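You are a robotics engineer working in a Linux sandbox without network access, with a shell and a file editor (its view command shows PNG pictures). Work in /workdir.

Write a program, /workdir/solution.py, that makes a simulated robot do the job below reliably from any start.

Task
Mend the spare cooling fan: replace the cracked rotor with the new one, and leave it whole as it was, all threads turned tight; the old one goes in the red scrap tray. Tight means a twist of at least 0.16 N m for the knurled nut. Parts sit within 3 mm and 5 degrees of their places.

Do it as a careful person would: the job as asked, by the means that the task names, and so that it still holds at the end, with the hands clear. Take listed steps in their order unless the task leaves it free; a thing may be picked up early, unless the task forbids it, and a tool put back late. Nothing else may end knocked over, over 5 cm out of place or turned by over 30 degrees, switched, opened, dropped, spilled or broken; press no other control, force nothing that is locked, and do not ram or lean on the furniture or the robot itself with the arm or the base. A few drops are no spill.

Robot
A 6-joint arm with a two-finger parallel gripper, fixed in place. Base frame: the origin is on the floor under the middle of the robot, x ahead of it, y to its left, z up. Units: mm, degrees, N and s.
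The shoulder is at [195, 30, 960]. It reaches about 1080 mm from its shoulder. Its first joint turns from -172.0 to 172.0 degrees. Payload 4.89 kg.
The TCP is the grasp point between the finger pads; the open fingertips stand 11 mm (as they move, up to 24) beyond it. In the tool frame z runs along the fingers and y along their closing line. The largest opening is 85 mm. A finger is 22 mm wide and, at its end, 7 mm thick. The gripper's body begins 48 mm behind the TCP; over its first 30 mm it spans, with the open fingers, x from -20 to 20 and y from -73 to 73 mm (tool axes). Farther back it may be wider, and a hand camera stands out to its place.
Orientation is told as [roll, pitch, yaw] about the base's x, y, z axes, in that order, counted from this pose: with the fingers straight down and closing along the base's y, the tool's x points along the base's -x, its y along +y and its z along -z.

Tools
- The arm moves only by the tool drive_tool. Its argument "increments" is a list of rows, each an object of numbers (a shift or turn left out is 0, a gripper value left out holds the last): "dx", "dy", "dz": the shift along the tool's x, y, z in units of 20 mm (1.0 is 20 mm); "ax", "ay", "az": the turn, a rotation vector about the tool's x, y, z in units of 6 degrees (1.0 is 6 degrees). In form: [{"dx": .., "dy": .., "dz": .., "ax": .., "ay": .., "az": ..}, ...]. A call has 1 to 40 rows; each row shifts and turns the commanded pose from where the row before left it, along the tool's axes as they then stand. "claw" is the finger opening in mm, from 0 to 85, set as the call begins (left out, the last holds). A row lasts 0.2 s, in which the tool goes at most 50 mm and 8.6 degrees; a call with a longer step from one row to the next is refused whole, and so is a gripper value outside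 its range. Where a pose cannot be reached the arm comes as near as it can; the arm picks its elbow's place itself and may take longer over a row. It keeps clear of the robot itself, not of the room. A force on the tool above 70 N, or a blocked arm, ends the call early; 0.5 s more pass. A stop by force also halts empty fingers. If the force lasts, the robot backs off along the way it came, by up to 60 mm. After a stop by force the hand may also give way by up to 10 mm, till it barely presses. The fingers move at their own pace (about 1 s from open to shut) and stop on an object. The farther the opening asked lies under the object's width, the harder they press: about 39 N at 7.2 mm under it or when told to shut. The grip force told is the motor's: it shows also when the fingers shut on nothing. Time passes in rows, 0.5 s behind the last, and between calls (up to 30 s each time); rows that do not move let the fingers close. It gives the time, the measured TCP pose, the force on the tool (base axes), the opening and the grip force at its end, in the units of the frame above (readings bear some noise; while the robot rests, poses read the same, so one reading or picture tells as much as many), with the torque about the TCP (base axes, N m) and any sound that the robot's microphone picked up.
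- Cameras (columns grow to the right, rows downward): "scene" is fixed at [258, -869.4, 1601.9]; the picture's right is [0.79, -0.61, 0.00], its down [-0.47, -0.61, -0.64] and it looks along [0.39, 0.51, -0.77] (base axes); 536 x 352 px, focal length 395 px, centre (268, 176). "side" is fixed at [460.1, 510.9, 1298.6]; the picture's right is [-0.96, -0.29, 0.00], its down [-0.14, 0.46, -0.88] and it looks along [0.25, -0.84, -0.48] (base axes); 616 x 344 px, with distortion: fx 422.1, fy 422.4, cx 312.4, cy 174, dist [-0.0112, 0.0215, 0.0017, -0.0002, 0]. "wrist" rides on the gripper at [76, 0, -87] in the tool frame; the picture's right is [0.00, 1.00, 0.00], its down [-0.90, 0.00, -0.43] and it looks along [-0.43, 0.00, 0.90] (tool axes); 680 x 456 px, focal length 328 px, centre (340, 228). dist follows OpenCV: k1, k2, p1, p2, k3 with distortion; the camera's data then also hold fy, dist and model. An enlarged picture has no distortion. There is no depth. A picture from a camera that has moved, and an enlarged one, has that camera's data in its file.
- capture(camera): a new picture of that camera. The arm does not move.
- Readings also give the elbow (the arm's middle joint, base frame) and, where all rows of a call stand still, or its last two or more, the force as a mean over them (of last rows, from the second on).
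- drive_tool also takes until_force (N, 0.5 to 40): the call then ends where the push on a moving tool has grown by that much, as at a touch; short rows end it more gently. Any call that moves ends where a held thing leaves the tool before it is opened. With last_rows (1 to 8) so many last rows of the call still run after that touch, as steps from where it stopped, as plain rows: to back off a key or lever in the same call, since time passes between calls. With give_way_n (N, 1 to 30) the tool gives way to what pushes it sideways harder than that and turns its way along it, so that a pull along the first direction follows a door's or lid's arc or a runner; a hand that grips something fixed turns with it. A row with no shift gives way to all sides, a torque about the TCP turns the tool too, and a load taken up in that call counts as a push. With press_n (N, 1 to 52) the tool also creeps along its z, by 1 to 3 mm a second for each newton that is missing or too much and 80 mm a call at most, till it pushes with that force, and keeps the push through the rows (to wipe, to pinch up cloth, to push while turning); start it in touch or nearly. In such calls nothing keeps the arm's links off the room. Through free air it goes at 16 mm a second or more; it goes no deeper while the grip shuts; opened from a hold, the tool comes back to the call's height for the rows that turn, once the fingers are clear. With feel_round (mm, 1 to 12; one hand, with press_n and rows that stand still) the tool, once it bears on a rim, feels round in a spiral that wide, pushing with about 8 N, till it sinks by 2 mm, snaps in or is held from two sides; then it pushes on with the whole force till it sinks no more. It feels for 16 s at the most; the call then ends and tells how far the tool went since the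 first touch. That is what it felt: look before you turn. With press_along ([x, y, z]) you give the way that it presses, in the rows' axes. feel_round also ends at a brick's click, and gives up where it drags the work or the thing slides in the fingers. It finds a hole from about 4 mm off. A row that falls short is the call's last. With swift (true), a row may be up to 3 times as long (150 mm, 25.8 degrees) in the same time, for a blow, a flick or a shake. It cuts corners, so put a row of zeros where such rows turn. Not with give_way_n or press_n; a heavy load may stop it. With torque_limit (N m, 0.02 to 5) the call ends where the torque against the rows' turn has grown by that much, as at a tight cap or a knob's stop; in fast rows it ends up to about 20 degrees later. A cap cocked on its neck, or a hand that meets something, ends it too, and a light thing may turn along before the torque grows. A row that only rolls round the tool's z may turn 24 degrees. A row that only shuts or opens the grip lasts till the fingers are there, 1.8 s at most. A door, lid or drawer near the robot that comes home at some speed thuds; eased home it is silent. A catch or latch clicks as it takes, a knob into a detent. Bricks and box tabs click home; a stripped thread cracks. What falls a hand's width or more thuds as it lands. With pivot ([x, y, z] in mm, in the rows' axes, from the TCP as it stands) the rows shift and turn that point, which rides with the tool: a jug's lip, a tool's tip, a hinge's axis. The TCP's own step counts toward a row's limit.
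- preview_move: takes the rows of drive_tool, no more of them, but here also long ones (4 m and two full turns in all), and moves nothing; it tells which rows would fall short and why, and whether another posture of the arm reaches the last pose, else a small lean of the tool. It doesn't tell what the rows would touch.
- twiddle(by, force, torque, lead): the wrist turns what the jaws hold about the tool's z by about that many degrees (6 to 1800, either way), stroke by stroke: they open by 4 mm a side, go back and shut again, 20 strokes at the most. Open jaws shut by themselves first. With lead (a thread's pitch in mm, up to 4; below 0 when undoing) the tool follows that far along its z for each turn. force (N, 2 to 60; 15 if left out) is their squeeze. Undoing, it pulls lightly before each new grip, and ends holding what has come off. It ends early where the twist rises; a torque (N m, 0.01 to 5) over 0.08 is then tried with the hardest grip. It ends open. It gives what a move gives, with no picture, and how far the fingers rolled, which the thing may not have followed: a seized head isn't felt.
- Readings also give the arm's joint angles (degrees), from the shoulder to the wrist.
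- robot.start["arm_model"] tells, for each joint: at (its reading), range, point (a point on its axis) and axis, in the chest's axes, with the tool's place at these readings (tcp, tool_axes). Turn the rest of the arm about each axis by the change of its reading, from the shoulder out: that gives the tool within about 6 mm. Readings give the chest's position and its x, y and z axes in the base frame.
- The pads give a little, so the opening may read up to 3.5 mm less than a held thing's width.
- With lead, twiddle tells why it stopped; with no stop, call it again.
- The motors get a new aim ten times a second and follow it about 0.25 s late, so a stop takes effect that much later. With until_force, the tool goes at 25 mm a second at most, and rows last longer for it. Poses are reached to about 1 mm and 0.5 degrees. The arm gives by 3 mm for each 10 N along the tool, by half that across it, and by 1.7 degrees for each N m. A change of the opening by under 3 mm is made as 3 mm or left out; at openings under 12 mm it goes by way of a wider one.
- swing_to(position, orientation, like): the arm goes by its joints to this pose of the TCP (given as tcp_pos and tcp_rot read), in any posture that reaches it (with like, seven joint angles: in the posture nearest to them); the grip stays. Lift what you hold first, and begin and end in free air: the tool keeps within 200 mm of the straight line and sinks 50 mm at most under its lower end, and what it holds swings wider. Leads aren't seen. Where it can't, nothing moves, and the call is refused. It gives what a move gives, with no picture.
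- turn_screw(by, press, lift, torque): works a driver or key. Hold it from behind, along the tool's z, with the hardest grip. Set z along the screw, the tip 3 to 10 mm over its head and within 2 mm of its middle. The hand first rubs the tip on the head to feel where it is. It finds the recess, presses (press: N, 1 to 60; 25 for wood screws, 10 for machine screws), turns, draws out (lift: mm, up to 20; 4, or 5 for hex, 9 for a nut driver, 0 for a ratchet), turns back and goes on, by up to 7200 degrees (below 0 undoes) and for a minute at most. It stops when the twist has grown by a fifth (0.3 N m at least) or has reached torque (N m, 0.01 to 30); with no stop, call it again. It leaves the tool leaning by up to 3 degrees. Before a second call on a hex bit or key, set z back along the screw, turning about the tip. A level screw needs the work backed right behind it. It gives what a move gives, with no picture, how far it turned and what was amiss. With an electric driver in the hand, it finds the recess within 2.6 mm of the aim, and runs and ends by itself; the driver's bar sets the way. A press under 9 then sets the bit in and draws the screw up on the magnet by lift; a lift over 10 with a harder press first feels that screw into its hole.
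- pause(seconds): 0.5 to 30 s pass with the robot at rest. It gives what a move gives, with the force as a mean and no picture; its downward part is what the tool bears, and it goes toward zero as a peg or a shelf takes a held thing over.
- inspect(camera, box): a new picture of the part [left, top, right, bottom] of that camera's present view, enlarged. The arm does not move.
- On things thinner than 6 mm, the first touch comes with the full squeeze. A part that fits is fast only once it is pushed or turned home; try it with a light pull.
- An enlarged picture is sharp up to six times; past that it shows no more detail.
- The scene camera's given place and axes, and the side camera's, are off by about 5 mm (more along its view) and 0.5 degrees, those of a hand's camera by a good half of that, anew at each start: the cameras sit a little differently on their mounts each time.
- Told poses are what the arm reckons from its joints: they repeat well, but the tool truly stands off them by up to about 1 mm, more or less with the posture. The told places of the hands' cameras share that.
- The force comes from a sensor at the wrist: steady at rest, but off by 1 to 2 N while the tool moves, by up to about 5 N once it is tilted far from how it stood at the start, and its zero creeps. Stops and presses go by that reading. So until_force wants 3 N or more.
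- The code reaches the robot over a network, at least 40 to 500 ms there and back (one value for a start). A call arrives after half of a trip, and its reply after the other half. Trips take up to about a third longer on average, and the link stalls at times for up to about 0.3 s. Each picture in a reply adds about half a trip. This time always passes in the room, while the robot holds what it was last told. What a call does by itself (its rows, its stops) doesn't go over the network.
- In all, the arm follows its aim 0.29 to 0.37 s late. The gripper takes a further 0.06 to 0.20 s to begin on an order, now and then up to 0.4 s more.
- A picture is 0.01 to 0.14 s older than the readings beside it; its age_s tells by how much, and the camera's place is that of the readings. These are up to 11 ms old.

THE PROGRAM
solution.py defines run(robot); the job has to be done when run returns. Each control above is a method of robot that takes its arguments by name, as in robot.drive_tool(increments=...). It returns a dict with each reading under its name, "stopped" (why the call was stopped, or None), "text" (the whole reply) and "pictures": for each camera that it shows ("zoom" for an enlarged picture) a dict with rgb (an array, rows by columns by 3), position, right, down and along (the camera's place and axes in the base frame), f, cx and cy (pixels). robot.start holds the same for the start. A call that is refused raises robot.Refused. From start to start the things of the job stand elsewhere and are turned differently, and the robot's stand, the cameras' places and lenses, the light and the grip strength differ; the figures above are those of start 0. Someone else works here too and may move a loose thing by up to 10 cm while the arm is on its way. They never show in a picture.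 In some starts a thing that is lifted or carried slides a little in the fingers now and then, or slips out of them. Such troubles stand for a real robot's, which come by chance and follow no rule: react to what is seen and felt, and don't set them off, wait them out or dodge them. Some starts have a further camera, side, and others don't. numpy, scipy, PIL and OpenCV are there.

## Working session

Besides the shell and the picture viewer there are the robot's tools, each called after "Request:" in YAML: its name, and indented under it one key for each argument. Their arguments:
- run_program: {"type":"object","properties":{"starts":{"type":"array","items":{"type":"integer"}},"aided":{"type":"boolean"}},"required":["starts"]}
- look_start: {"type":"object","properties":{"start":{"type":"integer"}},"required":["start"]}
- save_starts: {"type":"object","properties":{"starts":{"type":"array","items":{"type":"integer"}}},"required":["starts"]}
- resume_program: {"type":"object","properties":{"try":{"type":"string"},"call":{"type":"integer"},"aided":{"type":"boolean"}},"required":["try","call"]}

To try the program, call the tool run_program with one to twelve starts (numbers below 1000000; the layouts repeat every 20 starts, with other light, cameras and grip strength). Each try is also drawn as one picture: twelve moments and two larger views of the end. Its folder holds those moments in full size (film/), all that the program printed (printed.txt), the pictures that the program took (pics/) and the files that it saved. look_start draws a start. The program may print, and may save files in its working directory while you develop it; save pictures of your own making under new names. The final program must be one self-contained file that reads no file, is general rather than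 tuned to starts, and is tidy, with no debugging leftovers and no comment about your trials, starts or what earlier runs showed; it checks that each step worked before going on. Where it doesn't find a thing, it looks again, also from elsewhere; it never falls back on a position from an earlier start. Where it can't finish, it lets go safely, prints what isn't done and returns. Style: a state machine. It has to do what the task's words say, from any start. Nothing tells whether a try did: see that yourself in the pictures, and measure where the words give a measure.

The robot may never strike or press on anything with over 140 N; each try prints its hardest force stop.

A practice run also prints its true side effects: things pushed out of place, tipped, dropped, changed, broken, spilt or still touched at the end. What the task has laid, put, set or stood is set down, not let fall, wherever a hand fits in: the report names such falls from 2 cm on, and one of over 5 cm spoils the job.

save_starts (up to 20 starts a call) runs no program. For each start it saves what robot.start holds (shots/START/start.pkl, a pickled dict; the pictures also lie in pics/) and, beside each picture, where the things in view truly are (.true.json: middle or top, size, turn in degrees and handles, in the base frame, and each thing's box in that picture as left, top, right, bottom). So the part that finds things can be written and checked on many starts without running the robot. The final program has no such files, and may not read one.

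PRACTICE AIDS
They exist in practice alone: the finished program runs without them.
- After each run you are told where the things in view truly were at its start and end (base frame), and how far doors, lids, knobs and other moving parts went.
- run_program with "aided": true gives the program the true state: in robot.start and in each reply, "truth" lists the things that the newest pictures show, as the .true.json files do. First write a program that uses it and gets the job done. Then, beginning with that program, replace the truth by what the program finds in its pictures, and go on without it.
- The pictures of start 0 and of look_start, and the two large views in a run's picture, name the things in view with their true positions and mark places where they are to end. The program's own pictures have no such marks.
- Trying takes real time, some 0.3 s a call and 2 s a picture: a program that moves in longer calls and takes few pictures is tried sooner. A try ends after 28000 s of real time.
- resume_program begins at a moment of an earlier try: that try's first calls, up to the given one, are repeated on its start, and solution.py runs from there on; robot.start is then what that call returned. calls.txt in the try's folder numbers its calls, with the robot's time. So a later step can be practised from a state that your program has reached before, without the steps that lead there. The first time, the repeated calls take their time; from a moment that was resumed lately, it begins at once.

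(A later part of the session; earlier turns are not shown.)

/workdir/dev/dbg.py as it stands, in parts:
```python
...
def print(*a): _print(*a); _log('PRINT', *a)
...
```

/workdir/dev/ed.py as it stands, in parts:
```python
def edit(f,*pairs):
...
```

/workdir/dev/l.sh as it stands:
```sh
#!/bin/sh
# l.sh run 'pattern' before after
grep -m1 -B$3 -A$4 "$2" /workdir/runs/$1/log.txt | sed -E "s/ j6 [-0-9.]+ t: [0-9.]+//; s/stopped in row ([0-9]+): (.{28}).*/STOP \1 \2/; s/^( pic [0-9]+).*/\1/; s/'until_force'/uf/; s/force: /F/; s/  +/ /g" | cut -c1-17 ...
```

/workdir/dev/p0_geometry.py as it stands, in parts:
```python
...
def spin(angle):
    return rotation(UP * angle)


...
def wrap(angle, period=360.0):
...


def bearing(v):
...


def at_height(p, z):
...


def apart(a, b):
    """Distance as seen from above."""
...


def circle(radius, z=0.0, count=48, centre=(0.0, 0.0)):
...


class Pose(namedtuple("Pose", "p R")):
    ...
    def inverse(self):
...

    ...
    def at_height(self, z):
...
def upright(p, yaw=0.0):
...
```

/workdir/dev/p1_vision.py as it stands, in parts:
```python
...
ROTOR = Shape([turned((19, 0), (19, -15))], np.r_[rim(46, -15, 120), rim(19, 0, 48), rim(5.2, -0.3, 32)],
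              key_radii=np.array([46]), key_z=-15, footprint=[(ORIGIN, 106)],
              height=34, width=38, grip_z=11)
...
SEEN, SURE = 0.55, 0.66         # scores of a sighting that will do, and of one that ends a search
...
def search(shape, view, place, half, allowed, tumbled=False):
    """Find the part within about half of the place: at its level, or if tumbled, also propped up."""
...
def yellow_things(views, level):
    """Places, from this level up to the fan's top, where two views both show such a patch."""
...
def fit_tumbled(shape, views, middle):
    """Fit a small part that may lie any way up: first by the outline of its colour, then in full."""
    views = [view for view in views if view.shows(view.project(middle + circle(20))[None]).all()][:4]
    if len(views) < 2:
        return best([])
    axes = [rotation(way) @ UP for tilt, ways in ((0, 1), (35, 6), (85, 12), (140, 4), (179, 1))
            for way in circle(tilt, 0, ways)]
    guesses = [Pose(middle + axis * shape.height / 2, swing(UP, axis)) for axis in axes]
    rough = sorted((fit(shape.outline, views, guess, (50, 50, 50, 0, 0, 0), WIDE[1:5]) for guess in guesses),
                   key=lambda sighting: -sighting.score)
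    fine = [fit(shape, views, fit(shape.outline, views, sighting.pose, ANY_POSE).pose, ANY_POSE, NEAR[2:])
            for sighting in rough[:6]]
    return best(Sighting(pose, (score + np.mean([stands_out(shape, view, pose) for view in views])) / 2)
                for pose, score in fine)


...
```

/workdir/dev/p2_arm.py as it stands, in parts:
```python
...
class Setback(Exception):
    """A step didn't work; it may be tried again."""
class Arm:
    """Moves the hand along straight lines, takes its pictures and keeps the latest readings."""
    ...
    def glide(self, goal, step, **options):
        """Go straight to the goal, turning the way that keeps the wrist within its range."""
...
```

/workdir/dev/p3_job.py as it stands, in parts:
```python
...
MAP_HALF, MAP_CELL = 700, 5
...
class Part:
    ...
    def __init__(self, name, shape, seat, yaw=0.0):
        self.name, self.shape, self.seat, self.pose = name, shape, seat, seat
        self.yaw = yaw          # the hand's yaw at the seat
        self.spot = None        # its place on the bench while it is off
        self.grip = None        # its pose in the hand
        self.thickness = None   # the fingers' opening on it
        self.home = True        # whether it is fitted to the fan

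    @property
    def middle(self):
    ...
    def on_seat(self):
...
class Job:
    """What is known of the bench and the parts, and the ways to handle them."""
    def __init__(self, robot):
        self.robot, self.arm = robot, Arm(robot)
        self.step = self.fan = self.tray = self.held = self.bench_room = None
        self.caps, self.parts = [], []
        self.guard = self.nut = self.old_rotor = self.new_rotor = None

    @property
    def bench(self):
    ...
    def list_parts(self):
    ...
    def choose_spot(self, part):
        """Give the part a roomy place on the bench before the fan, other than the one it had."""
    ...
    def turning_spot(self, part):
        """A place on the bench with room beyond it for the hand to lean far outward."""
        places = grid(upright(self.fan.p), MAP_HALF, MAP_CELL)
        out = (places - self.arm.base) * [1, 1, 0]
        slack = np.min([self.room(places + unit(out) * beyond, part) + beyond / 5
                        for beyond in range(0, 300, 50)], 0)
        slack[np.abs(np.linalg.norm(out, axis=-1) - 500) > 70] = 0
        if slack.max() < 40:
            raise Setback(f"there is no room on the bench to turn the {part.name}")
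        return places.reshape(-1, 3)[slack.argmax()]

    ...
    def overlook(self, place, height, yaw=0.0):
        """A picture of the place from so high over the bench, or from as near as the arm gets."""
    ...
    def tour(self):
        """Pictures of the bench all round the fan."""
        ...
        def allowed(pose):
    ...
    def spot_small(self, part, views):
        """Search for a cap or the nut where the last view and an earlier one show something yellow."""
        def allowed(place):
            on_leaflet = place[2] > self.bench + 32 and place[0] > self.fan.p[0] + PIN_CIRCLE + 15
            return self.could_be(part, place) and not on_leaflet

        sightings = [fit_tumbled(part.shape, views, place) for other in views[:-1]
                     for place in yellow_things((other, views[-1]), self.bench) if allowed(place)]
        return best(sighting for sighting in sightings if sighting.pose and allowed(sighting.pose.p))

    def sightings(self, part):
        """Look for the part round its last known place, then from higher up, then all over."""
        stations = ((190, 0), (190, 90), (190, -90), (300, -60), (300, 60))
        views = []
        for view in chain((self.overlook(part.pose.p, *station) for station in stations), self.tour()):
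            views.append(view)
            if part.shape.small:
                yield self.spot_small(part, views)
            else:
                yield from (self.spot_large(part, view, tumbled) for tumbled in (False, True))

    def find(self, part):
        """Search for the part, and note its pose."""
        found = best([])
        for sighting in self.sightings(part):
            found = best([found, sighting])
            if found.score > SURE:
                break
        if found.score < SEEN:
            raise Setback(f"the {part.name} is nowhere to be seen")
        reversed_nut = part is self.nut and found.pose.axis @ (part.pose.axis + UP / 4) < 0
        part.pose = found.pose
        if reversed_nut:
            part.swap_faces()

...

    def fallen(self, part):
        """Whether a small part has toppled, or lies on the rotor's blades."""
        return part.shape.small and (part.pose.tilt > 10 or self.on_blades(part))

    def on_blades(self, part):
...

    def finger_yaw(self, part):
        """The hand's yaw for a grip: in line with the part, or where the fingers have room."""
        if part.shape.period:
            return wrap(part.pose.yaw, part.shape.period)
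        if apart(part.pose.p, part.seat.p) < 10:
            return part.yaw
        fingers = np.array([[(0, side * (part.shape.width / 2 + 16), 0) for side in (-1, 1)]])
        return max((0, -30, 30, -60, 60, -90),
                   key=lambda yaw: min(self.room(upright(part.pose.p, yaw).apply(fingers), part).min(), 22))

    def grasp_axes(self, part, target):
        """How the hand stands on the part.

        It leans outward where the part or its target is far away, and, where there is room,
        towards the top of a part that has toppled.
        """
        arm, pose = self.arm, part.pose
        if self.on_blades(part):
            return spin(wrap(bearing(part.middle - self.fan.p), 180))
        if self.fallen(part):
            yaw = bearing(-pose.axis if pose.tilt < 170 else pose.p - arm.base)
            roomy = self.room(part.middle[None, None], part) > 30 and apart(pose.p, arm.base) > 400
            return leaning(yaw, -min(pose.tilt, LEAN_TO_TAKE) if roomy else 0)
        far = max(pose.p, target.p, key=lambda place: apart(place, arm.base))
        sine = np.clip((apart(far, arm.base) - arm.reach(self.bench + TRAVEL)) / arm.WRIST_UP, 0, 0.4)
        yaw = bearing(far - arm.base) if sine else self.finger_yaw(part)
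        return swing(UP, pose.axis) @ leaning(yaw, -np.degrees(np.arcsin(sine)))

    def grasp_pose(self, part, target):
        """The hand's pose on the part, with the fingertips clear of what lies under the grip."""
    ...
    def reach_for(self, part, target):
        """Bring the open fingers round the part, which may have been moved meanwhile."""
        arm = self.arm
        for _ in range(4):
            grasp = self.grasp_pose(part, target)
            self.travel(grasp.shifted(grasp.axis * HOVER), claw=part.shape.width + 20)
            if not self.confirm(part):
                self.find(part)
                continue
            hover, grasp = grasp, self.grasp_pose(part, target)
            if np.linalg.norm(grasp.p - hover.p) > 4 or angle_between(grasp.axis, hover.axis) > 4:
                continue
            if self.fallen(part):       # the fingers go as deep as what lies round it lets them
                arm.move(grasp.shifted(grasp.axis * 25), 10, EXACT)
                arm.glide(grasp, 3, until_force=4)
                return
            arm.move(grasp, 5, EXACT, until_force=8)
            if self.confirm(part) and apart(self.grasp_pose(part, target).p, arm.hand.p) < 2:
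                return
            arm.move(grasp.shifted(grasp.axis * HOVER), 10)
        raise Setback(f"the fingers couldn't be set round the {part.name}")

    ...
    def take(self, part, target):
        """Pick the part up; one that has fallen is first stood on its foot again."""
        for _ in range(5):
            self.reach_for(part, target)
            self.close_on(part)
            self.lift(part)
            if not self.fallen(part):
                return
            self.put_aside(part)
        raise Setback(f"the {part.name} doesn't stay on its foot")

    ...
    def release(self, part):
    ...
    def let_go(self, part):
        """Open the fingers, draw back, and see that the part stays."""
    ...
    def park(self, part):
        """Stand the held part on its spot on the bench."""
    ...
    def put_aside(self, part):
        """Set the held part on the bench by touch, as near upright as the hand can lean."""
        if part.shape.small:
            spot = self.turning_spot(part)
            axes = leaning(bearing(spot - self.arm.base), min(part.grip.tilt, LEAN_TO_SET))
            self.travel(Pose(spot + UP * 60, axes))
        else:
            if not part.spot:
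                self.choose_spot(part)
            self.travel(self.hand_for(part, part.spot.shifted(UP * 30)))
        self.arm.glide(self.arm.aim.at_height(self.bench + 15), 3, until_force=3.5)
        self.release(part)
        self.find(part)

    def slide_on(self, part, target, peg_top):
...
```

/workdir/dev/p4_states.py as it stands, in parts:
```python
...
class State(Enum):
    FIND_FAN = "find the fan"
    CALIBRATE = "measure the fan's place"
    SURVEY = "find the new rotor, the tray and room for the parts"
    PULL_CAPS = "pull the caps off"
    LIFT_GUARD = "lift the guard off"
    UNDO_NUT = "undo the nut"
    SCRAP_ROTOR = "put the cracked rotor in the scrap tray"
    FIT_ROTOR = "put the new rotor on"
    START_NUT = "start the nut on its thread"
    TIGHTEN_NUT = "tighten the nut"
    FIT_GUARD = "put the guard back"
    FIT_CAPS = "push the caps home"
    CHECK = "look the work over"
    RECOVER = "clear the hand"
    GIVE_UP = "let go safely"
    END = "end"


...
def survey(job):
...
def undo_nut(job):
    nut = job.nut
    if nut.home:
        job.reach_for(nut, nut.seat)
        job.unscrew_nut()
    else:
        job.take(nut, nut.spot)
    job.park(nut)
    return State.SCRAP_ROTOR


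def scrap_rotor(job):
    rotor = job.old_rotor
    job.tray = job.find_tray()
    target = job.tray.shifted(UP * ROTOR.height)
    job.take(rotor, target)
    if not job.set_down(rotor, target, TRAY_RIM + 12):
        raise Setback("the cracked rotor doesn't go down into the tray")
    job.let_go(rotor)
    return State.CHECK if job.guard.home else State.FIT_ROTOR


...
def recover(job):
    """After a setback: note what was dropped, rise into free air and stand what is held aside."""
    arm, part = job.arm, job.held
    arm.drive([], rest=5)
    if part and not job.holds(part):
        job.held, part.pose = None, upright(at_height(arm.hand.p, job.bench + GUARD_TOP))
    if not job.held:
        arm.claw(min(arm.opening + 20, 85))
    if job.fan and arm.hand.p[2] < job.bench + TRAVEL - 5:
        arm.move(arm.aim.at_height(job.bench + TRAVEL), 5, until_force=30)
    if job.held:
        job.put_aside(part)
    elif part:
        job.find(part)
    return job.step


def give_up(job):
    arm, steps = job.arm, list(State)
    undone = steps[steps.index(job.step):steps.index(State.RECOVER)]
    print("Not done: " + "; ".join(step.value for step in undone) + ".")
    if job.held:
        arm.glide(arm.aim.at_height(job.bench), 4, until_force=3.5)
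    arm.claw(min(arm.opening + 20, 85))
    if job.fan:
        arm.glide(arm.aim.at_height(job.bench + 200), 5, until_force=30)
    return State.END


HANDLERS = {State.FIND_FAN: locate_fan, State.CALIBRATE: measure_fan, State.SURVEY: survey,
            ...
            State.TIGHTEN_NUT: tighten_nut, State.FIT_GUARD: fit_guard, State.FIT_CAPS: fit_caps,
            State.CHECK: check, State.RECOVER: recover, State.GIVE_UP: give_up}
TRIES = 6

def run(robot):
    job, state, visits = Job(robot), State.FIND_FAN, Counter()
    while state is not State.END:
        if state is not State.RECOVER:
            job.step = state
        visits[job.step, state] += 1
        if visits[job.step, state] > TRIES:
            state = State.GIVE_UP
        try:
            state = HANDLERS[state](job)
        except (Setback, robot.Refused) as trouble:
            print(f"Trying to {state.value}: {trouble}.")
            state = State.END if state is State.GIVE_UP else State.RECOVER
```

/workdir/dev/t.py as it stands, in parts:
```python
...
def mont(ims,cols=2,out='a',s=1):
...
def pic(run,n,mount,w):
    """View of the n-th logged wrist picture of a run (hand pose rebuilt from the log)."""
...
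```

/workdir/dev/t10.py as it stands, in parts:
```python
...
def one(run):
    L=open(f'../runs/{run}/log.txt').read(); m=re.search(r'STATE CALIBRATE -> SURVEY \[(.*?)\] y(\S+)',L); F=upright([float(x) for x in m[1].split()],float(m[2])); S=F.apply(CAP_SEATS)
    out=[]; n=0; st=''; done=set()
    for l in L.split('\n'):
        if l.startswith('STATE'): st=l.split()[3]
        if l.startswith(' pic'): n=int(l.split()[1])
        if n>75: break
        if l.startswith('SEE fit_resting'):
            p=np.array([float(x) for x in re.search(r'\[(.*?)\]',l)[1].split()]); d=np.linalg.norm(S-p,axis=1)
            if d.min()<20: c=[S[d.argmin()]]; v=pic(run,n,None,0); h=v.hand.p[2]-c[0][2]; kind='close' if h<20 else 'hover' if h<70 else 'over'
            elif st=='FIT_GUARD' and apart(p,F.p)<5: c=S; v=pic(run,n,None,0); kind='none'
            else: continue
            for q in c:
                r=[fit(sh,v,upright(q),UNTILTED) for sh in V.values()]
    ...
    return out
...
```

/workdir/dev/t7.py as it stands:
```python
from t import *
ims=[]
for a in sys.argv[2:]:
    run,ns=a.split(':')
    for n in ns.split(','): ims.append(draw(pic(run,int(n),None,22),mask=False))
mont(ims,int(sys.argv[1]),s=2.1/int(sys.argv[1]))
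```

```bash
cd /workdir && dev/l.sh 023_start8 'INJECT' 0 70 | grep -v 'claw.: 85' | tail -56 | cut -c1-150; for s in 5 7; do echo == $s; grep -A400 INJECT runs/023_start$s/log.txt | grep -E "FOUND|TRUE|'until_force': 4\}|'claw': 0|left the" | sed -E "s/ j6 [-0-9.]+ t: [0-9.]+//; s/stopped in row ([0-9]+): (.{18}).*/STOP \1 \2/; s/'until_force'/uf/; s/Mz [-0-9.]+//; s/  +/ /g" | head -16; done
```

```text
SEE fit_tumbled [ 792.8 -246.8 769.9] y39.9 t130.4 0.39
SEE fit_tumbled [ 636.1 -139.6 782.4] y11.7 t136.2 0.58
FOUND nut [ 618.4 -260.4 778.8] y6.6 t16.4 mid [ 619.2 -258.6 772.1]
TRUE nut [619.0, -257.0, 771.0] tilt 15 err [ 0.2 -1.6 1.1]
STATE RECOVER -> UNDO_NUT [ 703.8 -261.2 741. ] y0.1 t0.0
 drv 12 {'claw': 50} [ 619.2 -258.6 836.1] y-2.0 t0.2 aim- [-0.1 -0.3 -0.1] Mz 0.0 w 50.4 F[-0.4, -1.0, 0.2]
 pic 32
SEE nut True [ 618. -260.3 778.8] y6.6 t16.4 [0.87, 0.88]
 drv 2 {} [ 619.1 -258.5 815.7] y-2.0 t0.2 aim- [-0.4 -0.3 0.3] Mz 0.01 w 50.4 F[-0.1, -0.7, 0.1]
 drv 9 {uf: 4} [ 619.4 -258.8 791.3] y-2.0 t0.2 aim- [-0.7 0. -0.3] Mz 0.01 w 50.4 F[0.2, -0.6, 0.2]
 drv 0 {'claw': 0} [ 619.2 -259.4 800.6] y-2.2 t0.5 aim- [-0.5 0.6 -9.6] Mz -0.04 w 0.0 F[-4.1, -1.0, 21.4]
STATE UNDO_NUT -> None [ 703.8 -261.2 741. ] y0.1 t0.0
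PRINT Trying to undo the nut: the fingers didn't close on the nut.
 drv 0 {} [ 619.2 -259.4 800.6] y-2.1 t0.5 aim- [-0.5 0.6 -9.6] Mz -0.02 w 0.0 F[-4.0, -1.2, 21.5]
 drv 0 {'claw': 20.0} [ 619.5 -259.5 801.6] y-2.2 t0.5 aim- [ -0.8 0.7 -10.6] Mz -0.01 w 20.0 F[0.1, -0.9, 0.7]
 drv 18 {uf: 30} [ 618.9 -258.8 879.2] y-2.2 t0.1 aim- [-0.2 0. -0.3] Mz -0.01 w 20.0 F[-0.3, -0.8, -0.6]
STATE RECOVER -> UNDO_NUT [ 703.8 -261.2 741. ] y0.1 t0.0
 drv 2 {'claw': 50} [ 618.5 -258.6 835.8] y-2.2 t0.1 aim- [ 0.2 -0.2 0.2] Mz 0.0 w 50.1 F[-0.2, -0.6, 0.4]
 pic 33
SEE nut True [ 614.6 -260. 778.8] y6.6 t16.4 [0.79, 0.78]
TRUE nut [618.0, -257.0, 767.0] tilt 14 err [-2.6 -1.2 5.1]
 drv 3 {} [ 615.3 -258.2 815.8] y-2.2 t0.1 aim- [ 0. -0.3 0.2] Mz 0.01 w 50.1 F[-0.4, -0.7, 0.4]
 drv 9 {uf: 4} [ 615.5 -258.3 790.6] y-2.2 t0.1 aim- [-0.2 -0.2 0.4] Mz 0.01 w 50.1 F[-0.4, -0.9, 0.3]
 drv 0 {'claw': 0} [ 616.1 -259.7 800.8] y-2.2 t0.7 aim- [0. 0. 0.] Mz 0.0 w 0.0 F[0.1, -0.6, 0.5] STOP 1 the held thing left the tool
STATE UNDO_NUT -> None [ 703.8 -261.2 741. ] y0.1 t0.0
PRINT Trying to undo the nut: a part slipped out of the fingers.
 drv 0 {} [ 616.1 -259.8 800.8] y-2.2 t0.7 aim- [0. 0.1 0. ] Mz -0.02 w 0.0 F[0.1, -0.9, 0.5]
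 drv 0 {'claw': 20.0} [ 616.4 -260. 801.2] y-2.2 t0.6 aim- [-0.3 0.3 -0.4] Mz -0.01 w 20.0 F[-0.3, -0.7, 1.5]
 drv 16 {uf: 30} [ 617.3 -260. 877.8] y-2.2 t0.7 aim- [-1.2 0.3 1.2] Mz -0.01 w 20.0 F[-0.6, -0.8, -0.8]
STATE RECOVER -> UNDO_NUT [ 703.8 -261.2 741. ] y0.1 t0.0
 drv 2 {'claw': 50} [ 616.4 -257.8 835.2] y-2.2 t0.2 aim- [-1.1 -0.7 0.9] Mz -0.01 w 50.1 F[0.1, -1.3, 0.2]
 pic 34
SEE nut True [ 613.2 -260.1 778.8] y6.6 t16.4 [0.72, 0.73]
TRUE nut [617.0, -258.0, 766.0] tilt 14 err [-3. -0.3 6.1]
 drv 3 {} [ 615.2 -258.3 815.6] y-1.7 t0.1 aim- [-1.3 -0.3 0.5] Mz -0.01 w 50.1 F[-0.3, -1.0, 0.1]
 drv 1 {} [ 614.9 -259.2 815.9] y-1.7 t0.1 aim- [-1. 0.6 0.2] Mz -0.01 w 50.1 F[-0.1, -0.8, 0.3]
 drv 1 {} [ 613.5 -258.6 815.9] y-2.2 t0.4 aim- [0.4 0. 0.2] Mz 0.0 w 50.1 F[0.0, -0.9, 0.1]
 drv 9 {uf: 4} [ 613.9 -258.3 790.9] y-1.7 t0.1 aim- [-0. -0.3 0.2] Mz -0.01 w 50.1 F[-0.2, -1.3, -0.1]
 drv 0 {'claw': 0} [ 614.5 -259.5 800.2] y-1.8 t0.6 aim- [0. 0. 0.] Mz -0.01 w 0.0 F[-0.8, -0.9, 1.2] STOP 1 the held thing left the tool
STATE UNDO_NUT -> None [ 703.8 -261.2 741. ] y0.1 t0.0
PRINT Trying to undo the nut: a part slipped out of the fingers.
 drv 0 {} [ 614.5 -259.5 800.3] y-1.8 t0.6 aim- [ 0. 0. -0.1] Mz -0.01 w 0.0 F[-0.5, -1.0, 1.9]
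 drv 0 {'claw': 20.0} [ 614.8 -259.6 800.7] y-1.8 t0.7 aim- [-0.3 0.1 -0.5] Mz -0.02 w 20.0 F[0.5, -1.1, 3.3]
 drv 16 {uf: 30} [ 614.2 -259. 877.6] y-1.8 t0.6 aim- [ 0.3 -0.5 1.4] Mz -0.01 w 20.0 F[-0.1, -0.9, -0.1]
STATE RECOVER -> UNDO_NUT [ 703.8 -261.2 741. ] y0.1 t0.0
 drv 2 {'claw': 50} [ 613.2 -258.1 835. ] y-1.8 t0.2 aim- [ 0.7 -0.5 1.1] Mz 0.0 w 50.1 F[0.0, -1.5, 0.3]
 pic 35
SEE nut True [ 609.5 -260. 778.8] y6.6 t16.4 [0.68, 0.68]
TRUE nut [614.0, -257.0, 766.0] tilt 14 err [-3.7 -1.2 6.1]
 drv 3 {} [ 613.3 -258.2 815.4] y-1.8 t0.2 aim- [ 0.6 -0.3 0.7] Mz 0.0 w 50.1 F[-0.1, -1.1, 0.3]
 drv 1 {} [ 613.4 -258.2 815.4] y-1.8 t0.2 aim- [ 0.4 -0.3 0.7] Mz -0.01 w 50.1 F[-0.3, -1.0, 0.3]
 drv 1 {} [ 614.3 -258.8 815.4] y-1.8 t0.2 aim- [-0.4 0.3 0.7] Mz 0.0 w 50.1 F[-0.4, -1.3, 0.2]
 drv 9 {uf: 4} [ 613.6 -258.4 791.2] y-1.8 t0.3 aim- [ 0.2 -0.1 -0.1] Mz 0.0 w 50.1 F[-0.7, -1.2, 0.5]
 drv 0 {'claw': 0} [ 614.7 -259.1 799.8] y-2.2 t0.5 aim- [0. 0. 0.] Mz -0.01 w 0.0 F[-0.9, -0.8, 1.4] STOP 1 the held thing left the tool
STATE UNDO_NUT -> None [ 703.8 -261.2 741. ] y0.1 t0.0
PRINT Trying to undo the nut: a part slipped out of the fingers.
== 5
FOUND nut [ 678.2 -348.7 774.9] y1.7 t7.8 mid [ 677.8 -347.9 768. ]
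TRUE nut [678.0, -346.0, 767.0] tilt 165 err [-0.2 -1.9 1. ]
TRUE nut [678.0, -346.0, 767.0] tilt 165 err [-0.4 -1.6 1. ]
 drv 9 {uf: 4} [ 678.3 -347.5 789.9] y25.5 t0.4 aim- [-0.6 -0.3 -0. ] w 50.4 force: [0.2, -0.2, 1.5] STOP 9 the force on the t
 drv 0 {'claw': 0} [ 678.6 -349.3 801.4] y25.3 t0.6 aim- [0. 0. 0.] w 0.0 force: [-0.9, 0.4, 1.8] STOP 1 the held thing lef
TRUE nut [676.0, -347.0, 767.0] tilt 165 err [-0.1 -1.5 1. ]
 drv 9 {uf: 4} [ 675.2 -348.5 790.5] y25.3 t0.0 aim- [ 0.7 -0.1 -0. ] w 50.1 force: [-1.6, 0.6, 1.1] STOP 9 the force on the t
 drv 0 {'claw': 0} [ 676.5 -350.4 801.3] y25.1 t0.7 aim- [0. 0. 0.] w 0.0 force: [-0.8, 0.2, 2.1] STOP 1 the held thing lef
TRUE nut [676.0, -349.0, 766.0] tilt 165 err [-0.2 -1.3 2. ]
 drv 9 {uf: 4} [ 676.5 -350.9 790.1] y26.6 t0.1 aim- [-0.7 0.5 -0. ] w 50.1 force: [0.3, 0.3, 0.9] STOP 9 the force on the t
 drv 0 {'claw': 0} [ 676.9 -351.9 801.3] y26.7 t0.3 aim- [0. 0. 0.] w 0.0 force: [-1.2, 0.8, 2.4] STOP 1 the held thing lef
TRUE nut [676.0, -350.0, 766.0] tilt 165 err [-0.6 -1.8 2. ]
 drv 9 {uf: 4} [ 675.3 -352.1 790.3] y27.6 t0.3 aim- [ 0.1 0.3 -0. ] w 50.1 force: [-0.7, 0.6, 1.0] STOP 9 the force on the t
 drv 0 {'claw': 0} [ 676.8 -353.9 801.2] y27.5 t0.4 aim- [0. 0. 0.] w 0.0 force: [-0.5, -0.6, 1.9] STOP 1 the held thing lef
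TRUE nut [676.0, -352.0, 766.0] tilt 165 err [-0.9 -1.7 2. ]
 drv 9 {uf: 4} [ 675.1 -353.3 790.6] y28.5 t0.1 aim- [ 0.1 -0.6 -0. ] w 50.1 force: [-0.3, -0.3, 1.0] STOP 9 the force on the t
== 7
FOUND nut [ 514.6 -227.7 772.6] y4.2 t11.8 mid [ 514.4 -226.3 765.8]
TRUE nut [515.0, -227.0, 765.0] tilt 15 err [-0.6 0.7 0.8]
 drv 9 {uf: 4} [ 515.7 -226.9 788.1] y10.5 t0.1 aim- [-0.5 0.4 -0. ] w 50.4 force: [0.2, 0.2, 2.1] STOP 9 the force on the t
 drv 0 {'claw': 0} [ 515.8 -228.7 798.7] y10.1 t0.7 aim- [0. 0. 0.] w 0.0 force: [0.4, 0.3, 2.0] STOP 1 the held thing lef
 drv 9 {uf: 4} [ 515.5 -226.7 788.4] y10.2 t0.3 aim- [-0.3 0.3 -0. ] w 50.0 force: [0.3, 0.0, 1.6] STOP 9 the force on the t
 drv 0 {'claw': 0} [ 515.7 -229.1 798.8] y9.9 t0.3 aim- [0. 0. 0.] w 0.0 force: [0.0, -0.4, 2.9] STOP 1 the held thing lef
TRUE nut [508.0, -228.0, 764.0] tilt 19 err [5.1 1.4 1.8]
FOUND nut [ 508.1 -229.5 771. ] y-13.2 t18.8 mid [ 507.8 -227.2 764.4]
TRUE nut [508.0, -228.0, 764.0] tilt 19 err [-0.2 0.8 0.4]
 drv 9 {uf: 4} [ 515.7 -227.1 787.6] y10.8 t0.0 aim- [-0.5 0.6 -0. ] w 50.0 force: [-0.2, -0.5, 1.3] STOP 9 the force on the t
 drv 0 {'claw': 0} [ 514.2 -225.7 791. ] y11.3 t0.8 aim- [ 1. -0.8 -3.4] w 6.8 force: [-7.3, 3.2, 10.2]
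TRUE nut [511.0, -229.0, 747.0] tilt 0 err [-2.7 1.6 17.4]
FOUND nut [731.4 -96.2 746.3] y177.4 t54.8 mid [725.7 -96.2 742.3]
TRUE nut [511.0, -229.0, 747.0] tilt 0 err [214.7 132.8 -4.7]
TRUE nut [511.0, -229.0, 747.0] tilt 0 err [214.7 132.8 -4.7]
FOUND nut [731.4 -96.2 746.3] y177.4 t54.8 mid [725.7 -96.2 742.3]
```

```bash
cd /workdir/dev && grep -B12 'FOUND nut \[731' ../runs/023_start7/log.txt | grep -E 'SEE' | head -8; grep 'fit_tumbled .731.4' ../runs/023_start7/log.txt | head -2; cat > t14.py <<'E'
"""Replays the survey of logged runs; draws the bench room and the spots."""
from t import *
import re,types
ims=[]
for r in sorted(glob.glob('/workdir/runs/014_start*'))+sorted(glob.glob('/workdir/runs/015_start5*')):
    run=r.split('/')[-1]; L=open(r+'/log.txt').read()
    a=L.index('STATE CALIBRATE -> SURVEY'); b=L.index('STATE SURVEY')
    m=re.search(r'\[(.*?)\] y(\S+)',L[a:]); ns=[int(n) for n in re.findall(r' pic (\d+)',L[a:b])]
    j=Job.__new__(Job); j.arm=Arm.__new__(Arm); j.arm.base=np.array([60,0,960.]); j.fan=upright([float(x) for x in m[1].split()],float(m[2])); j.list_parts()
    j.tour=lambda: (pic(run,n,None,0) for n in ns[:4]); survey(j)
    for p in (j.guard,j.nut,*j.caps): p.pose=p.spot
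    out=[]; marks=[]
    for f in (lambda:(j.choose_spot(j.old_rotor),j.old_rotor.spot.p)[1], lambda:j.turning_spot(j.nut)):
        try: marks.append(f()); out.append((marks[-1]-j.fan.p)[:2])
        except Setback: out.append('NONE')
    print(run,j.fan.p[:2].round(),*out)
    im=np.repeat(np.uint8((j.bench_room>0)*120+j.bench_room.clip(0,130))[...,None],3,2).copy()
    px=lambda p: tuple(int(x) for x in (p[:2]-j.fan.p[:2]+MAP_HALF)/MAP_CELL)
    for p in j.parts:
        for q,c in ((p.pose,(255,0,0)),(p.spot,(0,0,255))):
            if q: cv2.circle(im,px(q.p),int(p.shape.radius/5),c,1)
    if marks: cv2.drawMarker(im,px(marks[-1]),(0,200,0),0,8)
    cv2.circle(im,px(j.arm.base),4,(255,255,0),-1)
    ims.append(im[:,:220].transpose(1,0,2)[::-1,::-1].copy())
mont(ims,5)
E
OMP_NUM_THREADS=1 python t14.py
```

```text
SEE fit_tumbled [ 736.4 -206.9  795.2] y1.3 t20.2 0.48
SEE fit_tumbled [ 737.5 -206.5  794. ] y-0.5 t17.1 0.48
SEE fit_tumbled [ 539.7 -109.4  863.1] y4.1 t30.8 0.33
SEE fit_tumbled [ 672.6 -314.2  774.7] y31.0 t132.9 0.32
SEE fit_tumbled [ 689.7 -229.4  766.1] y-21.1 t136.3 0.41
SEE fit_tumbled [ 736.7 -206.8  795.1] y1.3 t20.0 0.49
SEE fit_tumbled [531.8 -97.4 795.8] y-1.0 t44.9 0.55
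SEE fit_tumbled [ 590.9 -282.1  794.5] y-1.2 t123.7 0.31
014_start40 [ 755. -310.] [-265.  455.] [-315.  100.]
014_start41 [ 654. -309.] [-270. -400.] [-200.  490.]
014_start42 [ 604. -360.] [-280. -395.] [-125.  490.]
014_start43 [ 604. -160.] [-270. -255.] [-85. 475.]
014_start44 [ 704. -261.] [-270. -370.] [-170.  460.]
014_start45 [ 753. -311.] [ -5. 465.] [-290.  480.]
014_start46 [ 654. -210.] [-270. -455.] [-230.  440.]
014_start47 [ 604. -210.] [-270. -220.] [-50. 470.]
014_start48 [ 704. -260.] [-270. -410.] [-275.    5.]
014_start49 [ 654. -310.] [-270. -415.] [-190.  470.]
014_start50 [ 754. -160.] [-270. -340.] [-210.  455.]
014_start51 [ 603. -310.] [-265. -220.] [-85. 490.]
015_start52 [ 754. -210.] [-270. -270.] [-345.  -50.]
015_start53 [ 605. -309.] [-270. -400.] [-140.  480.]
015_start54 [ 654. -260.] [-265. -240.] [-70. 480.]
015_start55 [ 604. -161.] [-270. -315.] [-70. 470.]
015_start56 [ 604. -259.] [-270. -225.] [-60. 475.]
015_start57 [ 604. -260.] [-265. -465.] NONE
015_start58 [ 755. -259.] [-265. -405.] [-315.  460.]
015_start59 [ 604. -260.] [-265. -405.] [-25. 495.]
```

View /workdir/v/a.png

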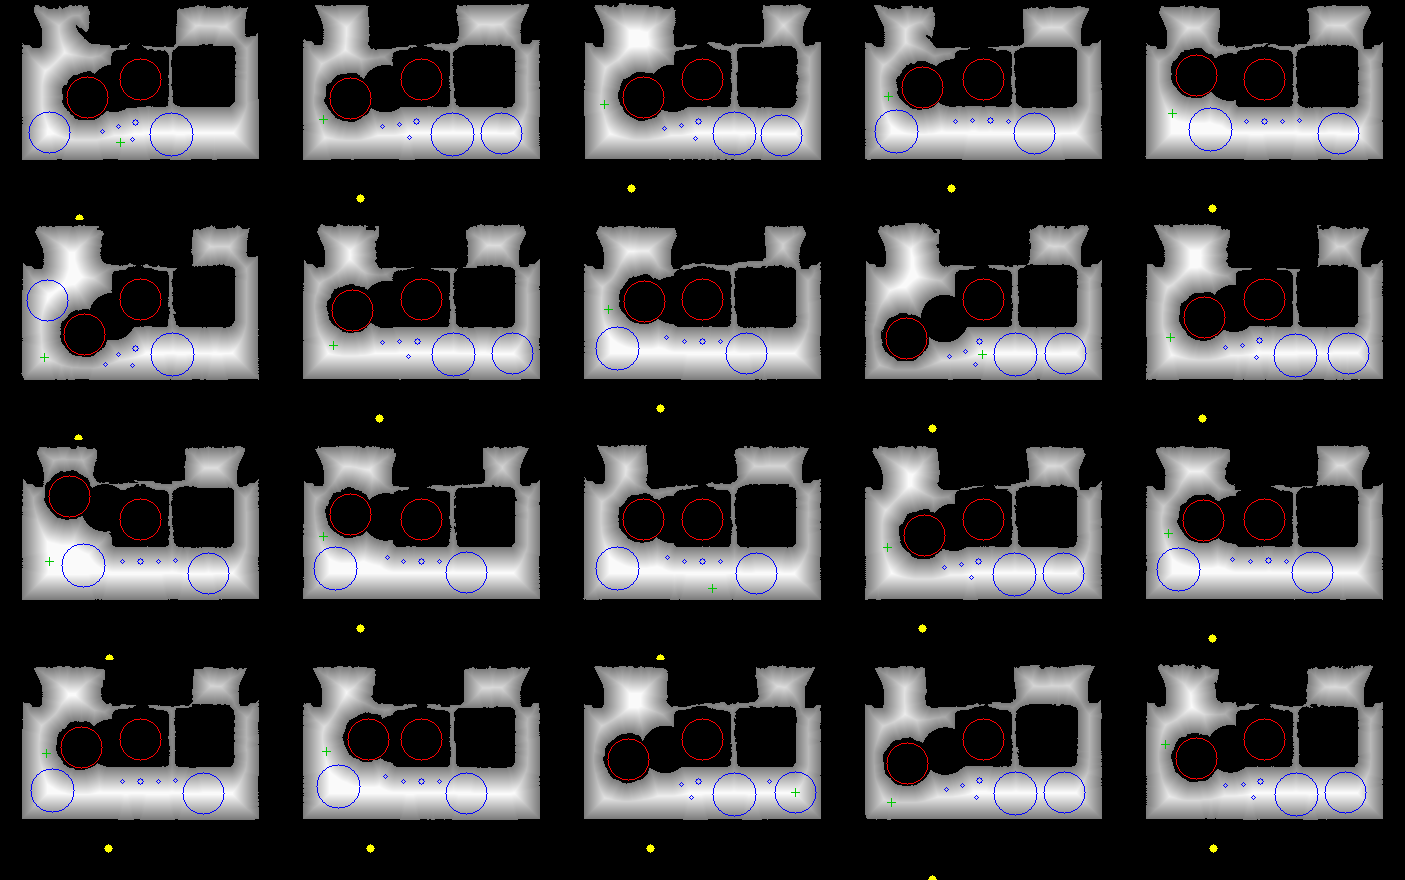

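```bash
cd /workdir/dev && grep -B1 -A1 'GRIP new rotor' ../runs/023_start11/log.txt | head -3 | cut -c1-100; n=$(grep -B2 'GRIP new rotor' ../runs/023_start11/log.txt | grep -m1 pic | cut -d' ' -f3); m=$(grep -A30 -m1 INJECT ../runs/023_start11/log.txt | grep -m1 pic | cut -d' ' -f3);  k=$(grep -A30 "INJECT ('new" ../runs/023_start10/log.txt | grep -m1 pic | cut -d' ' -f3); python t7.py 3 023_start11:$m 023_start10:$k 023_start8:33
```

```text
SEE fit_held [ 605.  -311.4  848.2] y0.0 t0.0 0.98
GRIP new rotor [  0.3  -0.3 -11.7] y-0.3 t0.0
 drv 1 {} [ 604.7 -311.1  860. ] y0.3 t0.1 aim- [-0.6  0.7 -0.7] Mz -0.05 w 36.8 j6 -42.4 t: 414.3 f
```

View /workdir/v/a.png

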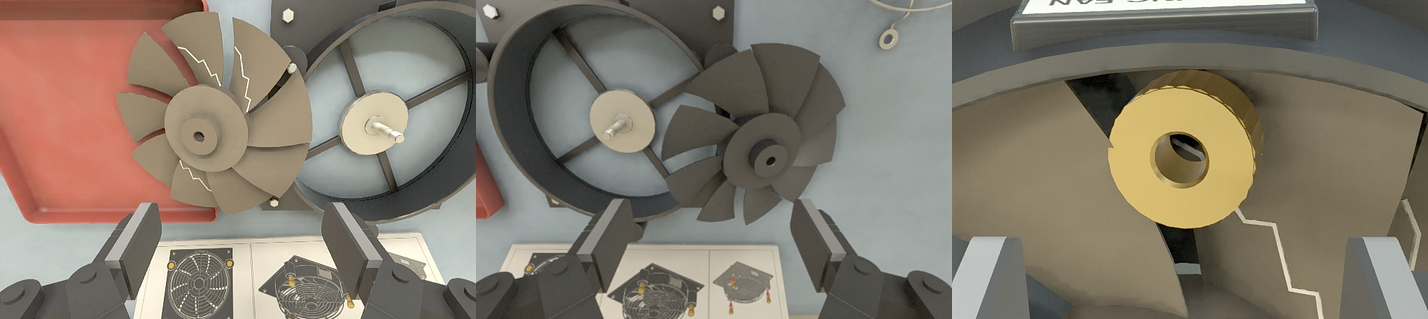

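```bash
cd /workdir/dev && python - <<'E'
from ed import edit
edit('p1_vision.py',('.all()][:4]','.all()][:3]'))
edit('p3_job.py',
('if slack.max() < 40:','if slack.max() < 25:'),
('''        sightings = [fit_tumbled(part.shape, views, place) for other in views[:-1]
                     for place in yellow_things((other, views[-1]), self.bench) if allowed(place)]
''','''        sightings = [fit_tumbled(part.shape, [views[-1], *views[index:-1]], place)
                     for index, other in enumerate(views[:-1])
                     for place in yellow_things((other, views[-1]), self.bench) if allowed(place)]
'''),
('    def sightings(self, part):','''            views.append(view)''','''    def sightings(self, part):
        """Look for the part round its last known place, then over the fan, then all over."""
        stations = product((part.pose.p, self.fan.p), ((190, 0), (190, 90), (190, -90), (300, -60), (300, 60)))
        views = []
        for view in chain((self.overlook(place, *station) for place, station in stations), self.tour()):
'''),
('''        if found.score < SEEN:
            raise Setback(f"the {part.name} is nowhere to be seen")
''','''        part.lost = found.score < (SURE if part.shape.small else SEEN)
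        if part.lost:
            raise Setback(f"the {part.name} is nowhere to be seen")
'''),
('''        self.home = True        # whether it is fitted to the fan
''','''        self.home = True        # whether it is fitted to the fan
        self.lost = False       # whether the last search for it failed
'''),
('    def fallen(self, part):','    def finger_yaw','''    def in_housing(self, part):
        return part is self.nut and 10 < apart(part.middle, self.fan.p) < ROTOR.radius

    def cramped_yaw(self, part):
        """The yaw that lets the fingers in beside a nut on a rotor's blades or in the housing; or None."""
        for rotor in (self.old_rotor, self.new_rotor):
            if part is self.nut and 55 < apart(part.middle, rotor.pose.p) < ROTOR.radius:
                return wrap(bearing(part.middle - rotor.pose.p) + 90, 180)
        return wrap(bearing(part.middle - self.fan.p), 180) if self.in_housing(part) else None

    def fallen(self, part):
        return part.shape.small and (part.pose.tilt > 10 or self.cramped_yaw(part) is not None)

    def rotor_in_the_way(self):
        """The rotor that has to come out for a fallen nut to be seen or gripped; or None."""
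        nut, place = self.nut, self.nut.middle
        cornered = self.in_housing(nut) and (apart(place, self.fan.p) > 72 or place[2] < self.bench + 20)
        mounted = [rotor for rotor in (self.old_rotor, self.new_rotor) if rotor.on_seat()]
        return mounted[0] if mounted and not nut.home and (nut.lost or cornered) else None

'''),
('''        if self.on_blades(part):
            return spin(wrap(bearing(part.middle - self.fan.p), 180))
''','''        if self.cramped_yaw(part) is not None:
            return spin(self.cramped_yaw(part))
'''),
('''        if self.on_blades(part):
            out =''','''        if self.in_housing(part):
            out ='''),
('''        for _ in range(4):
            grasp = self.grasp_pose(part, target)
''','''        for _ in range(4):
            if part is self.nut and self.rotor_in_the_way():
                raise Setback("the rotor is in the way")
            grasp = self.grasp_pose(part, target)
'''),
('''        for _ in range(5):
            self.reach_for(part, target)
''','''        if self.fallen(part):
            self.find(part)
        for _ in range(5):
            self.reach_for(part, target)
'''),
('''        self.arm.glide(self.arm.aim.at_height(self.bench + 15), 3, until_force=3.5)
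        self.release(part)
        self.find(part)
''','''        self.arm.glide(self.arm.aim.at_height(self.bench + 15), 3, until_force=3.5)
        self.release(part)
        self.find(part)
'''))
edit('p4_states.py',
('''    GIVE_UP = "let go safely"
''','''    FREE_NUT = "take the rotor out to get at the fallen nut"
    GIVE_UP = "let go safely"
'''),
('''        job.find(part)
    return job.step

''','''        job.find(part)
    return State.FREE_NUT if job.nut and job.rotor_in_the_way() else job.step


def free_nut(job):
    nut, rotor = job.nut, job.rotor_in_the_way()
    job.step = State.UNDO_NUT
    riding = rotor.pose.inverse() @ nut.pose
    job.take(rotor, rotor.seat)
    job.put_aside(rotor)
    if not nut.lost:
        nut.pose = rotor.pose @ riding
    job.find(nut)
    return job.step

'''),
('''    job.park(nut)
    return State.SCRAP_ROTOR
''','''    job.park(nut)
    return State.FIT_ROTOR if job.scrapped else State.SCRAP_ROTOR
'''),
('''    job.let_go(rotor)
    return State.CHECK if''','''    job.let_go(rotor)
    job.scrapped = True
    return State.CHECK if'''),
('''State.CHECK: check, State.RECOVER: recover, State.GIVE_UP''','''State.CHECK: check, State.RECOVER: recover, State.FREE_NUT: free_nut,
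            State.GIVE_UP'''),
('''        if state is not State.RECOVER:''','''        if state not in (State.RECOVER, State.FREE_NUT):'''),
('TRIES = 6','TRIES = 8'))
edit('p3_job.py',('''        self.guard = self.nut = self.old_rotor = self.new_rotor = None
''','''        self.guard = self.nut = self.old_rotor = self.new_rotor = None
        self.scrapped = False
'''))
E
python mkinj.py '{7:[("nut","UNDO_NUT",0.15,0),("nut","START_NUT",0.0,0)], 8:[("nut","UNDO_NUT",0.4,0),("cap","FIT_CAPS",0.9,0)], 5:[("nut","START_NUT",0.9,0)], 12:[("nut","UNDO_NUT",0.04,0),("cap","FIT_CAPS",1,0)], 13:[("cap","PULL_CAPS",0.15,0),("nut","START_NUT",0.95,0)], 14:[("cap","PULL_CAPS",-0.05,0),("nut","START_NUT",0.4,0)]}' && ./b.sh dev/dbg.py dev/inj.py
```

```text
1550 solution.py
```

Request:
run_program:
  starts: [5,7,8,12,13,14]
  aided: true

```text
start 5: the program ran to its end; ended at 1029 s after 473 calls; force stops 0; side effects: none; picture: runs/024_start5/film.png
truly, at the start (base frame, mm): new rotor middle [582.0, -30.0, 757.0], turned 85.0 degrees; wire guard middle [770.0, -310.0, 808.0], turned -90.0 degrees; retaining cap middle [888.0, -310.0, 809.0], turned -90.0 degrees; retaining cap middle [687.0, -194.0, 809.0], turned -90.0 degrees; retaining cap middle [687.0, -426.0, 809.0], turned -90.0 degrees; cracked rotor middle [754.0, -310.0, 771.0], turned -90.0 degrees; red scrap tray top [754.0, -630.0, 744.0], turned -90.0 degrees
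truly, at the end (base frame, mm): new rotor middle [754.0, -310.0, 771.0], turned 85.0 degrees; wire guard middle [770.0, -310.0, 808.0], turned -90.0 degrees; retaining cap middle [888.0, -310.0, 809.0], turned -90.0 degrees; retaining cap middle [687.0, -194.0, 809.0], turned -90.0 degrees; retaining cap middle [687.0, -426.0, 809.0], turned -90.0 degrees; cracked rotor middle [753.0, -630.0, 761.0], turned -90.0 degrees; red scrap tray top [754.0, -630.0, 744.0], turned -90.0 degrees; leaflet middle [1034.0, -349.0, 873.0], turned -94.0 degrees; red scrap tray middle [754.0, -630.0, 755.0], turned -90.0 degrees
layout 5 [('nut', 'START_NUT', 0.9, 0)]
Trying to start the nut on its thread: test drop.
The nut is tightened to 0.46 N m.
The fan is mended, and the cracked rotor lies in the scrap tray.

start 7: the program ran to its end; ended at 951 s after 444 calls; force stops 0; side effects: none; picture: runs/024_start7/film.png
truly, at the start (base frame, mm): new rotor middle [597.0, 83.0, 757.0], turned 48.0 degrees; wire guard middle [620.0, -210.0, 808.0], turned -90.0 degrees; knurled nut middle [604.0, -210.0, 795.0], turned -90.0 degrees; retaining cap middle [738.0, -210.0, 809.0], turned -90.0 degrees; retaining cap middle [537.0, -94.0, 809.0], turned -90.0 degrees; retaining cap middle [537.0, -326.0, 809.0], turned -90.0 degrees; cracked rotor middle [604.0, -210.0, 771.0], turned -90.0 degrees; red scrap tray top [604.0, -530.0, 744.0], turned -90.0 degrees
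truly, at the end (base frame, mm): new rotor middle [603.0, -211.0, 771.0], turned 48.0 degrees; wire guard middle [620.0, -210.0, 808.0], turned -90.0 degrees; retaining cap middle [738.0, -210.0, 809.0], turned -90.0 degrees; retaining cap middle [537.0, -94.0, 809.0], turned -89.0 degrees; retaining cap middle [537.0, -326.0, 809.0], turned -90.0 degrees; cracked rotor middle [602.0, -531.0, 761.0], turned -92.0 degrees; red scrap tray top [604.0, -530.0, 744.0], turned -90.0 degrees; leaflet middle [895.0, -300.0, 873.0], turned -88.0 degrees; red scrap tray middle [604.0, -530.0, 755.0], turned -90.0 degrees
layout 7 [('nut', 'UNDO_NUT', 0.15, 0), ('nut', 'START_NUT', 0.0, 0)]
Trying to undo the nut: test drop.
Trying to start the nut on its thread: test drop.
The nut is tightened to 0.31 N m.
The fan is mended, and the cracked rotor lies in the scrap tray.

start 8: the program ran to its end; ended at 1008 s after 466 calls; force stops 0; side effects: none; picture: runs/024_start8/film.png
truly, at the start (base frame, mm): new rotor middle [512.0, 130.0, 757.0], turned 178.0 degrees; wire guard middle [720.0, -260.0, 808.0], turned -90.0 degrees; knurled nut middle [704.0, -260.0, 795.0], turned -90.0 degrees; retaining cap middle [838.0, -260.0, 809.0], turned -90.0 degrees; retaining cap middle [637.0, -144.0, 809.0], turned -90.0 degrees; retaining cap middle [637.0, -376.0, 809.0], turned -90.0 degrees; cracked rotor middle [704.0, -260.0, 771.0], turned -90.0 degrees; red scrap tray top [704.0, -580.0, 744.0], turned -90.0 degrees
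truly, at the end (base frame, mm): new rotor middle [705.0, -260.0, 771.0], turned 178.0 degrees; wire guard middle [720.0, -260.0, 808.0], turned -90.0 degrees; retaining cap middle [838.0, -260.0, 809.0], turned -45.0 degrees; retaining cap middle [637.0, -144.0, 809.0], turned -90.0 degrees; retaining cap middle [637.0, -376.0, 809.0], turned -90.0 degrees; cracked rotor middle [702.0, -580.0, 761.0], turned -91.0 degrees; red scrap tray top [704.0, -580.0, 744.0], turned -90.0 degrees; leaflet middle [985.0, -265.0, 873.0], turned -89.0 degrees; red scrap tray middle [704.0, -580.0, 755.0], turned -90.0 degrees
layout 8 [('nut', 'UNDO_NUT', 0.4, 0), ('cap', 'FIT_CAPS', 0.9, 0)]
Trying to undo the nut: test drop.
The nut is tightened to 0.31 N m.
Trying to push the caps home: test drop.
The fan is mended, and the cracked rotor lies in the scrap tray.

start 12: the program ran to its end; ended at 1153 s after 544 calls; force stops 0; side effects: none; picture: runs/024_start12/film.png
truly, at the start (base frame, mm): new rotor middle [755.0, 89.0, 757.0], turned -155.0 degrees; wire guard middle [770.0, -210.0, 808.0], turned -90.0 degrees; knurled nut middle [754.0, -210.0, 795.0], turned -90.0 degrees; retaining cap middle [888.0, -210.0, 809.0], turned -90.0 degrees; retaining cap middle [687.0, -94.0, 809.0], turned -90.0 degrees; retaining cap middle [687.0, -326.0, 809.0], turned -90.0 degrees; cracked rotor middle [754.0, -210.0, 771.0], turned -90.0 degrees; red scrap tray top [754.0, -530.0, 744.0], turned -90.0 degrees
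truly, at the end (base frame, mm): new rotor middle [755.0, -210.0, 771.0], turned -157.0 degrees; wire guard middle [770.0, -210.0, 808.0], turned -90.0 degrees; knurled nut middle [754.0, -210.0, 795.0], turned -110.0 degrees; retaining cap middle [888.0, -210.0, 809.0], turned -88.0 degrees; retaining cap middle [687.0, -94.0, 809.0], turned -89.0 degrees; retaining cap middle [687.0, -326.0, 809.0], turned -90.0 degrees; cracked rotor middle [753.0, -532.0, 761.0], turned -88.0 degrees; red scrap tray top [754.0, -530.0, 744.0], turned -90.0 degrees; leaflet middle [1034.0, -153.0, 873.0], turned -86.0 degrees; red scrap tray middle [754.0, -530.0, 755.0], turned -90.0 degrees
layout 12 [('nut', 'UNDO_NUT', 0.04, 0), ('cap', 'FIT_CAPS', 1, 0)]
Trying to undo the nut: test drop.
The nut doesn't take its thread this way up.
The nut is tightened to 0.67 N m.
Trying to put the guard back: a part slipped out of the fingers.
Trying to push the caps home: test drop.
The fan is mended, and the cracked rotor lies in the scrap tray.

start 13: the program ran to its end; ended at 1059 s after 531 calls; force stops 0; side effects: none; picture: runs/024_start13/film.png
truly, at the start (base frame, mm): new rotor middle [527.0, -12.0, 757.0], turned -146.0 degrees; wire guard middle [620.0, -310.0, 808.0], turned -90.0 degrees; knurled nut middle [604.0, -310.0, 795.0], turned -90.0 degrees; retaining cap middle [738.0, -310.0, 809.0], turned -90.0 degrees; retaining cap middle [537.0, -194.0, 809.0], turned -90.0 degrees; retaining cap middle [537.0, -426.0, 809.0], turned -90.0 degrees; cracked rotor middle [604.0, -310.0, 771.0], turned -90.0 degrees; red scrap tray top [604.0, -630.0, 744.0], turned -90.0 degrees
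truly, at the end (base frame, mm): new rotor middle [604.0, -310.0, 771.0], turned -150.0 degrees; wire guard middle [620.0, -310.0, 808.0], turned -90.0 degrees; knurled nut middle [604.0, -310.0, 795.0], turned 157.0 degrees; retaining cap middle [738.0, -310.0, 809.0], turned -90.0 degrees; retaining cap middle [537.0, -194.0, 809.0], turned 43.0 degrees; retaining cap middle [537.0, -426.0, 809.0], turned -90.0 degrees; cracked rotor middle [601.0, -632.0, 761.0], turned -90.0 degrees; red scrap tray top [604.0, -630.0, 744.0], turned -90.0 degrees; leaflet middle [881.0, -307.0, 873.0], turned -84.0 degrees; red scrap tray middle [604.0, -630.0, 755.0], turned -90.0 degrees
layout 13 [('cap', 'PULL_CAPS', 0.15, 0), ('nut', 'START_NUT', 0.95, 0)]
Trying to pull the caps off: test drop.
Trying to start the nut on its thread: test drop.
The nut is tightened to 0.47 N m.
Trying to push the caps home: a part slipped out of the fingers.
The fan is mended, and the cracked rotor lies in the scrap tray.

start 14: the program ran to its end; ended at 1176 s after 502 calls; force stops 0; side effects: none; picture: runs/024_start14/film.png
truly, at the start (base frame, mm): new rotor middle [651.0, 47.0, 757.0], turned -42.0 degrees; wire guard middle [670.0, -260.0, 808.0], turned -90.0 degrees; knurled nut middle [654.0, -260.0, 795.0], turned -90.0 degrees; retaining cap middle [788.0, -260.0, 809.0], turned -90.0 degrees; retaining cap middle [587.0, -144.0, 809.0], turned -90.0 degrees; retaining cap middle [587.0, -376.0, 809.0], turned -90.0 degrees; cracked rotor middle [654.0, -260.0, 771.0], turned -90.0 degrees; red scrap tray top [654.0, -580.0, 744.0], turned -90.0 degrees
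truly, at the end (base frame, mm): new rotor middle [654.0, -260.0, 771.0], turned -42.0 degrees; wire guard middle [670.0, -261.0, 808.0], turned -90.0 degrees; knurled nut middle [654.0, -260.0, 795.0], turned 158.0 degrees; retaining cap middle [788.0, -260.0, 809.0], turned -95.0 degrees; retaining cap middle [587.0, -144.0, 809.0], turned -90.0 degrees; retaining cap middle [587.0, -376.0, 809.0], turned -90.0 degrees; cracked rotor middle [652.0, -581.0, 761.0], turned -90.0 degrees; red scrap tray top [654.0, -580.0, 744.0], turned -90.0 degrees; leaflet middle [931.0, -303.0, 873.0], turned -92.0 degrees; red scrap tray middle [654.0, -580.0, 755.0], turned -90.0 degrees
layout 14 [('cap', 'PULL_CAPS', -0.05, 0), ('nut', 'START_NUT', 0.4, 0)]
Trying to pull the caps off: test drop.
Trying to lift the guard off: a part slipped out of the fingers.
Trying to start the nut on its thread: test drop.
The nut doesn't take its thread this way up.
Trying to start the nut on its thread: a part slipped out of the fingers.
The nut is tightened to 0.31 N m.
Trying to push the caps home: a part slipped out of the fingers.
The fan is mended, and the cracked rotor lies in the scrap tray.
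```

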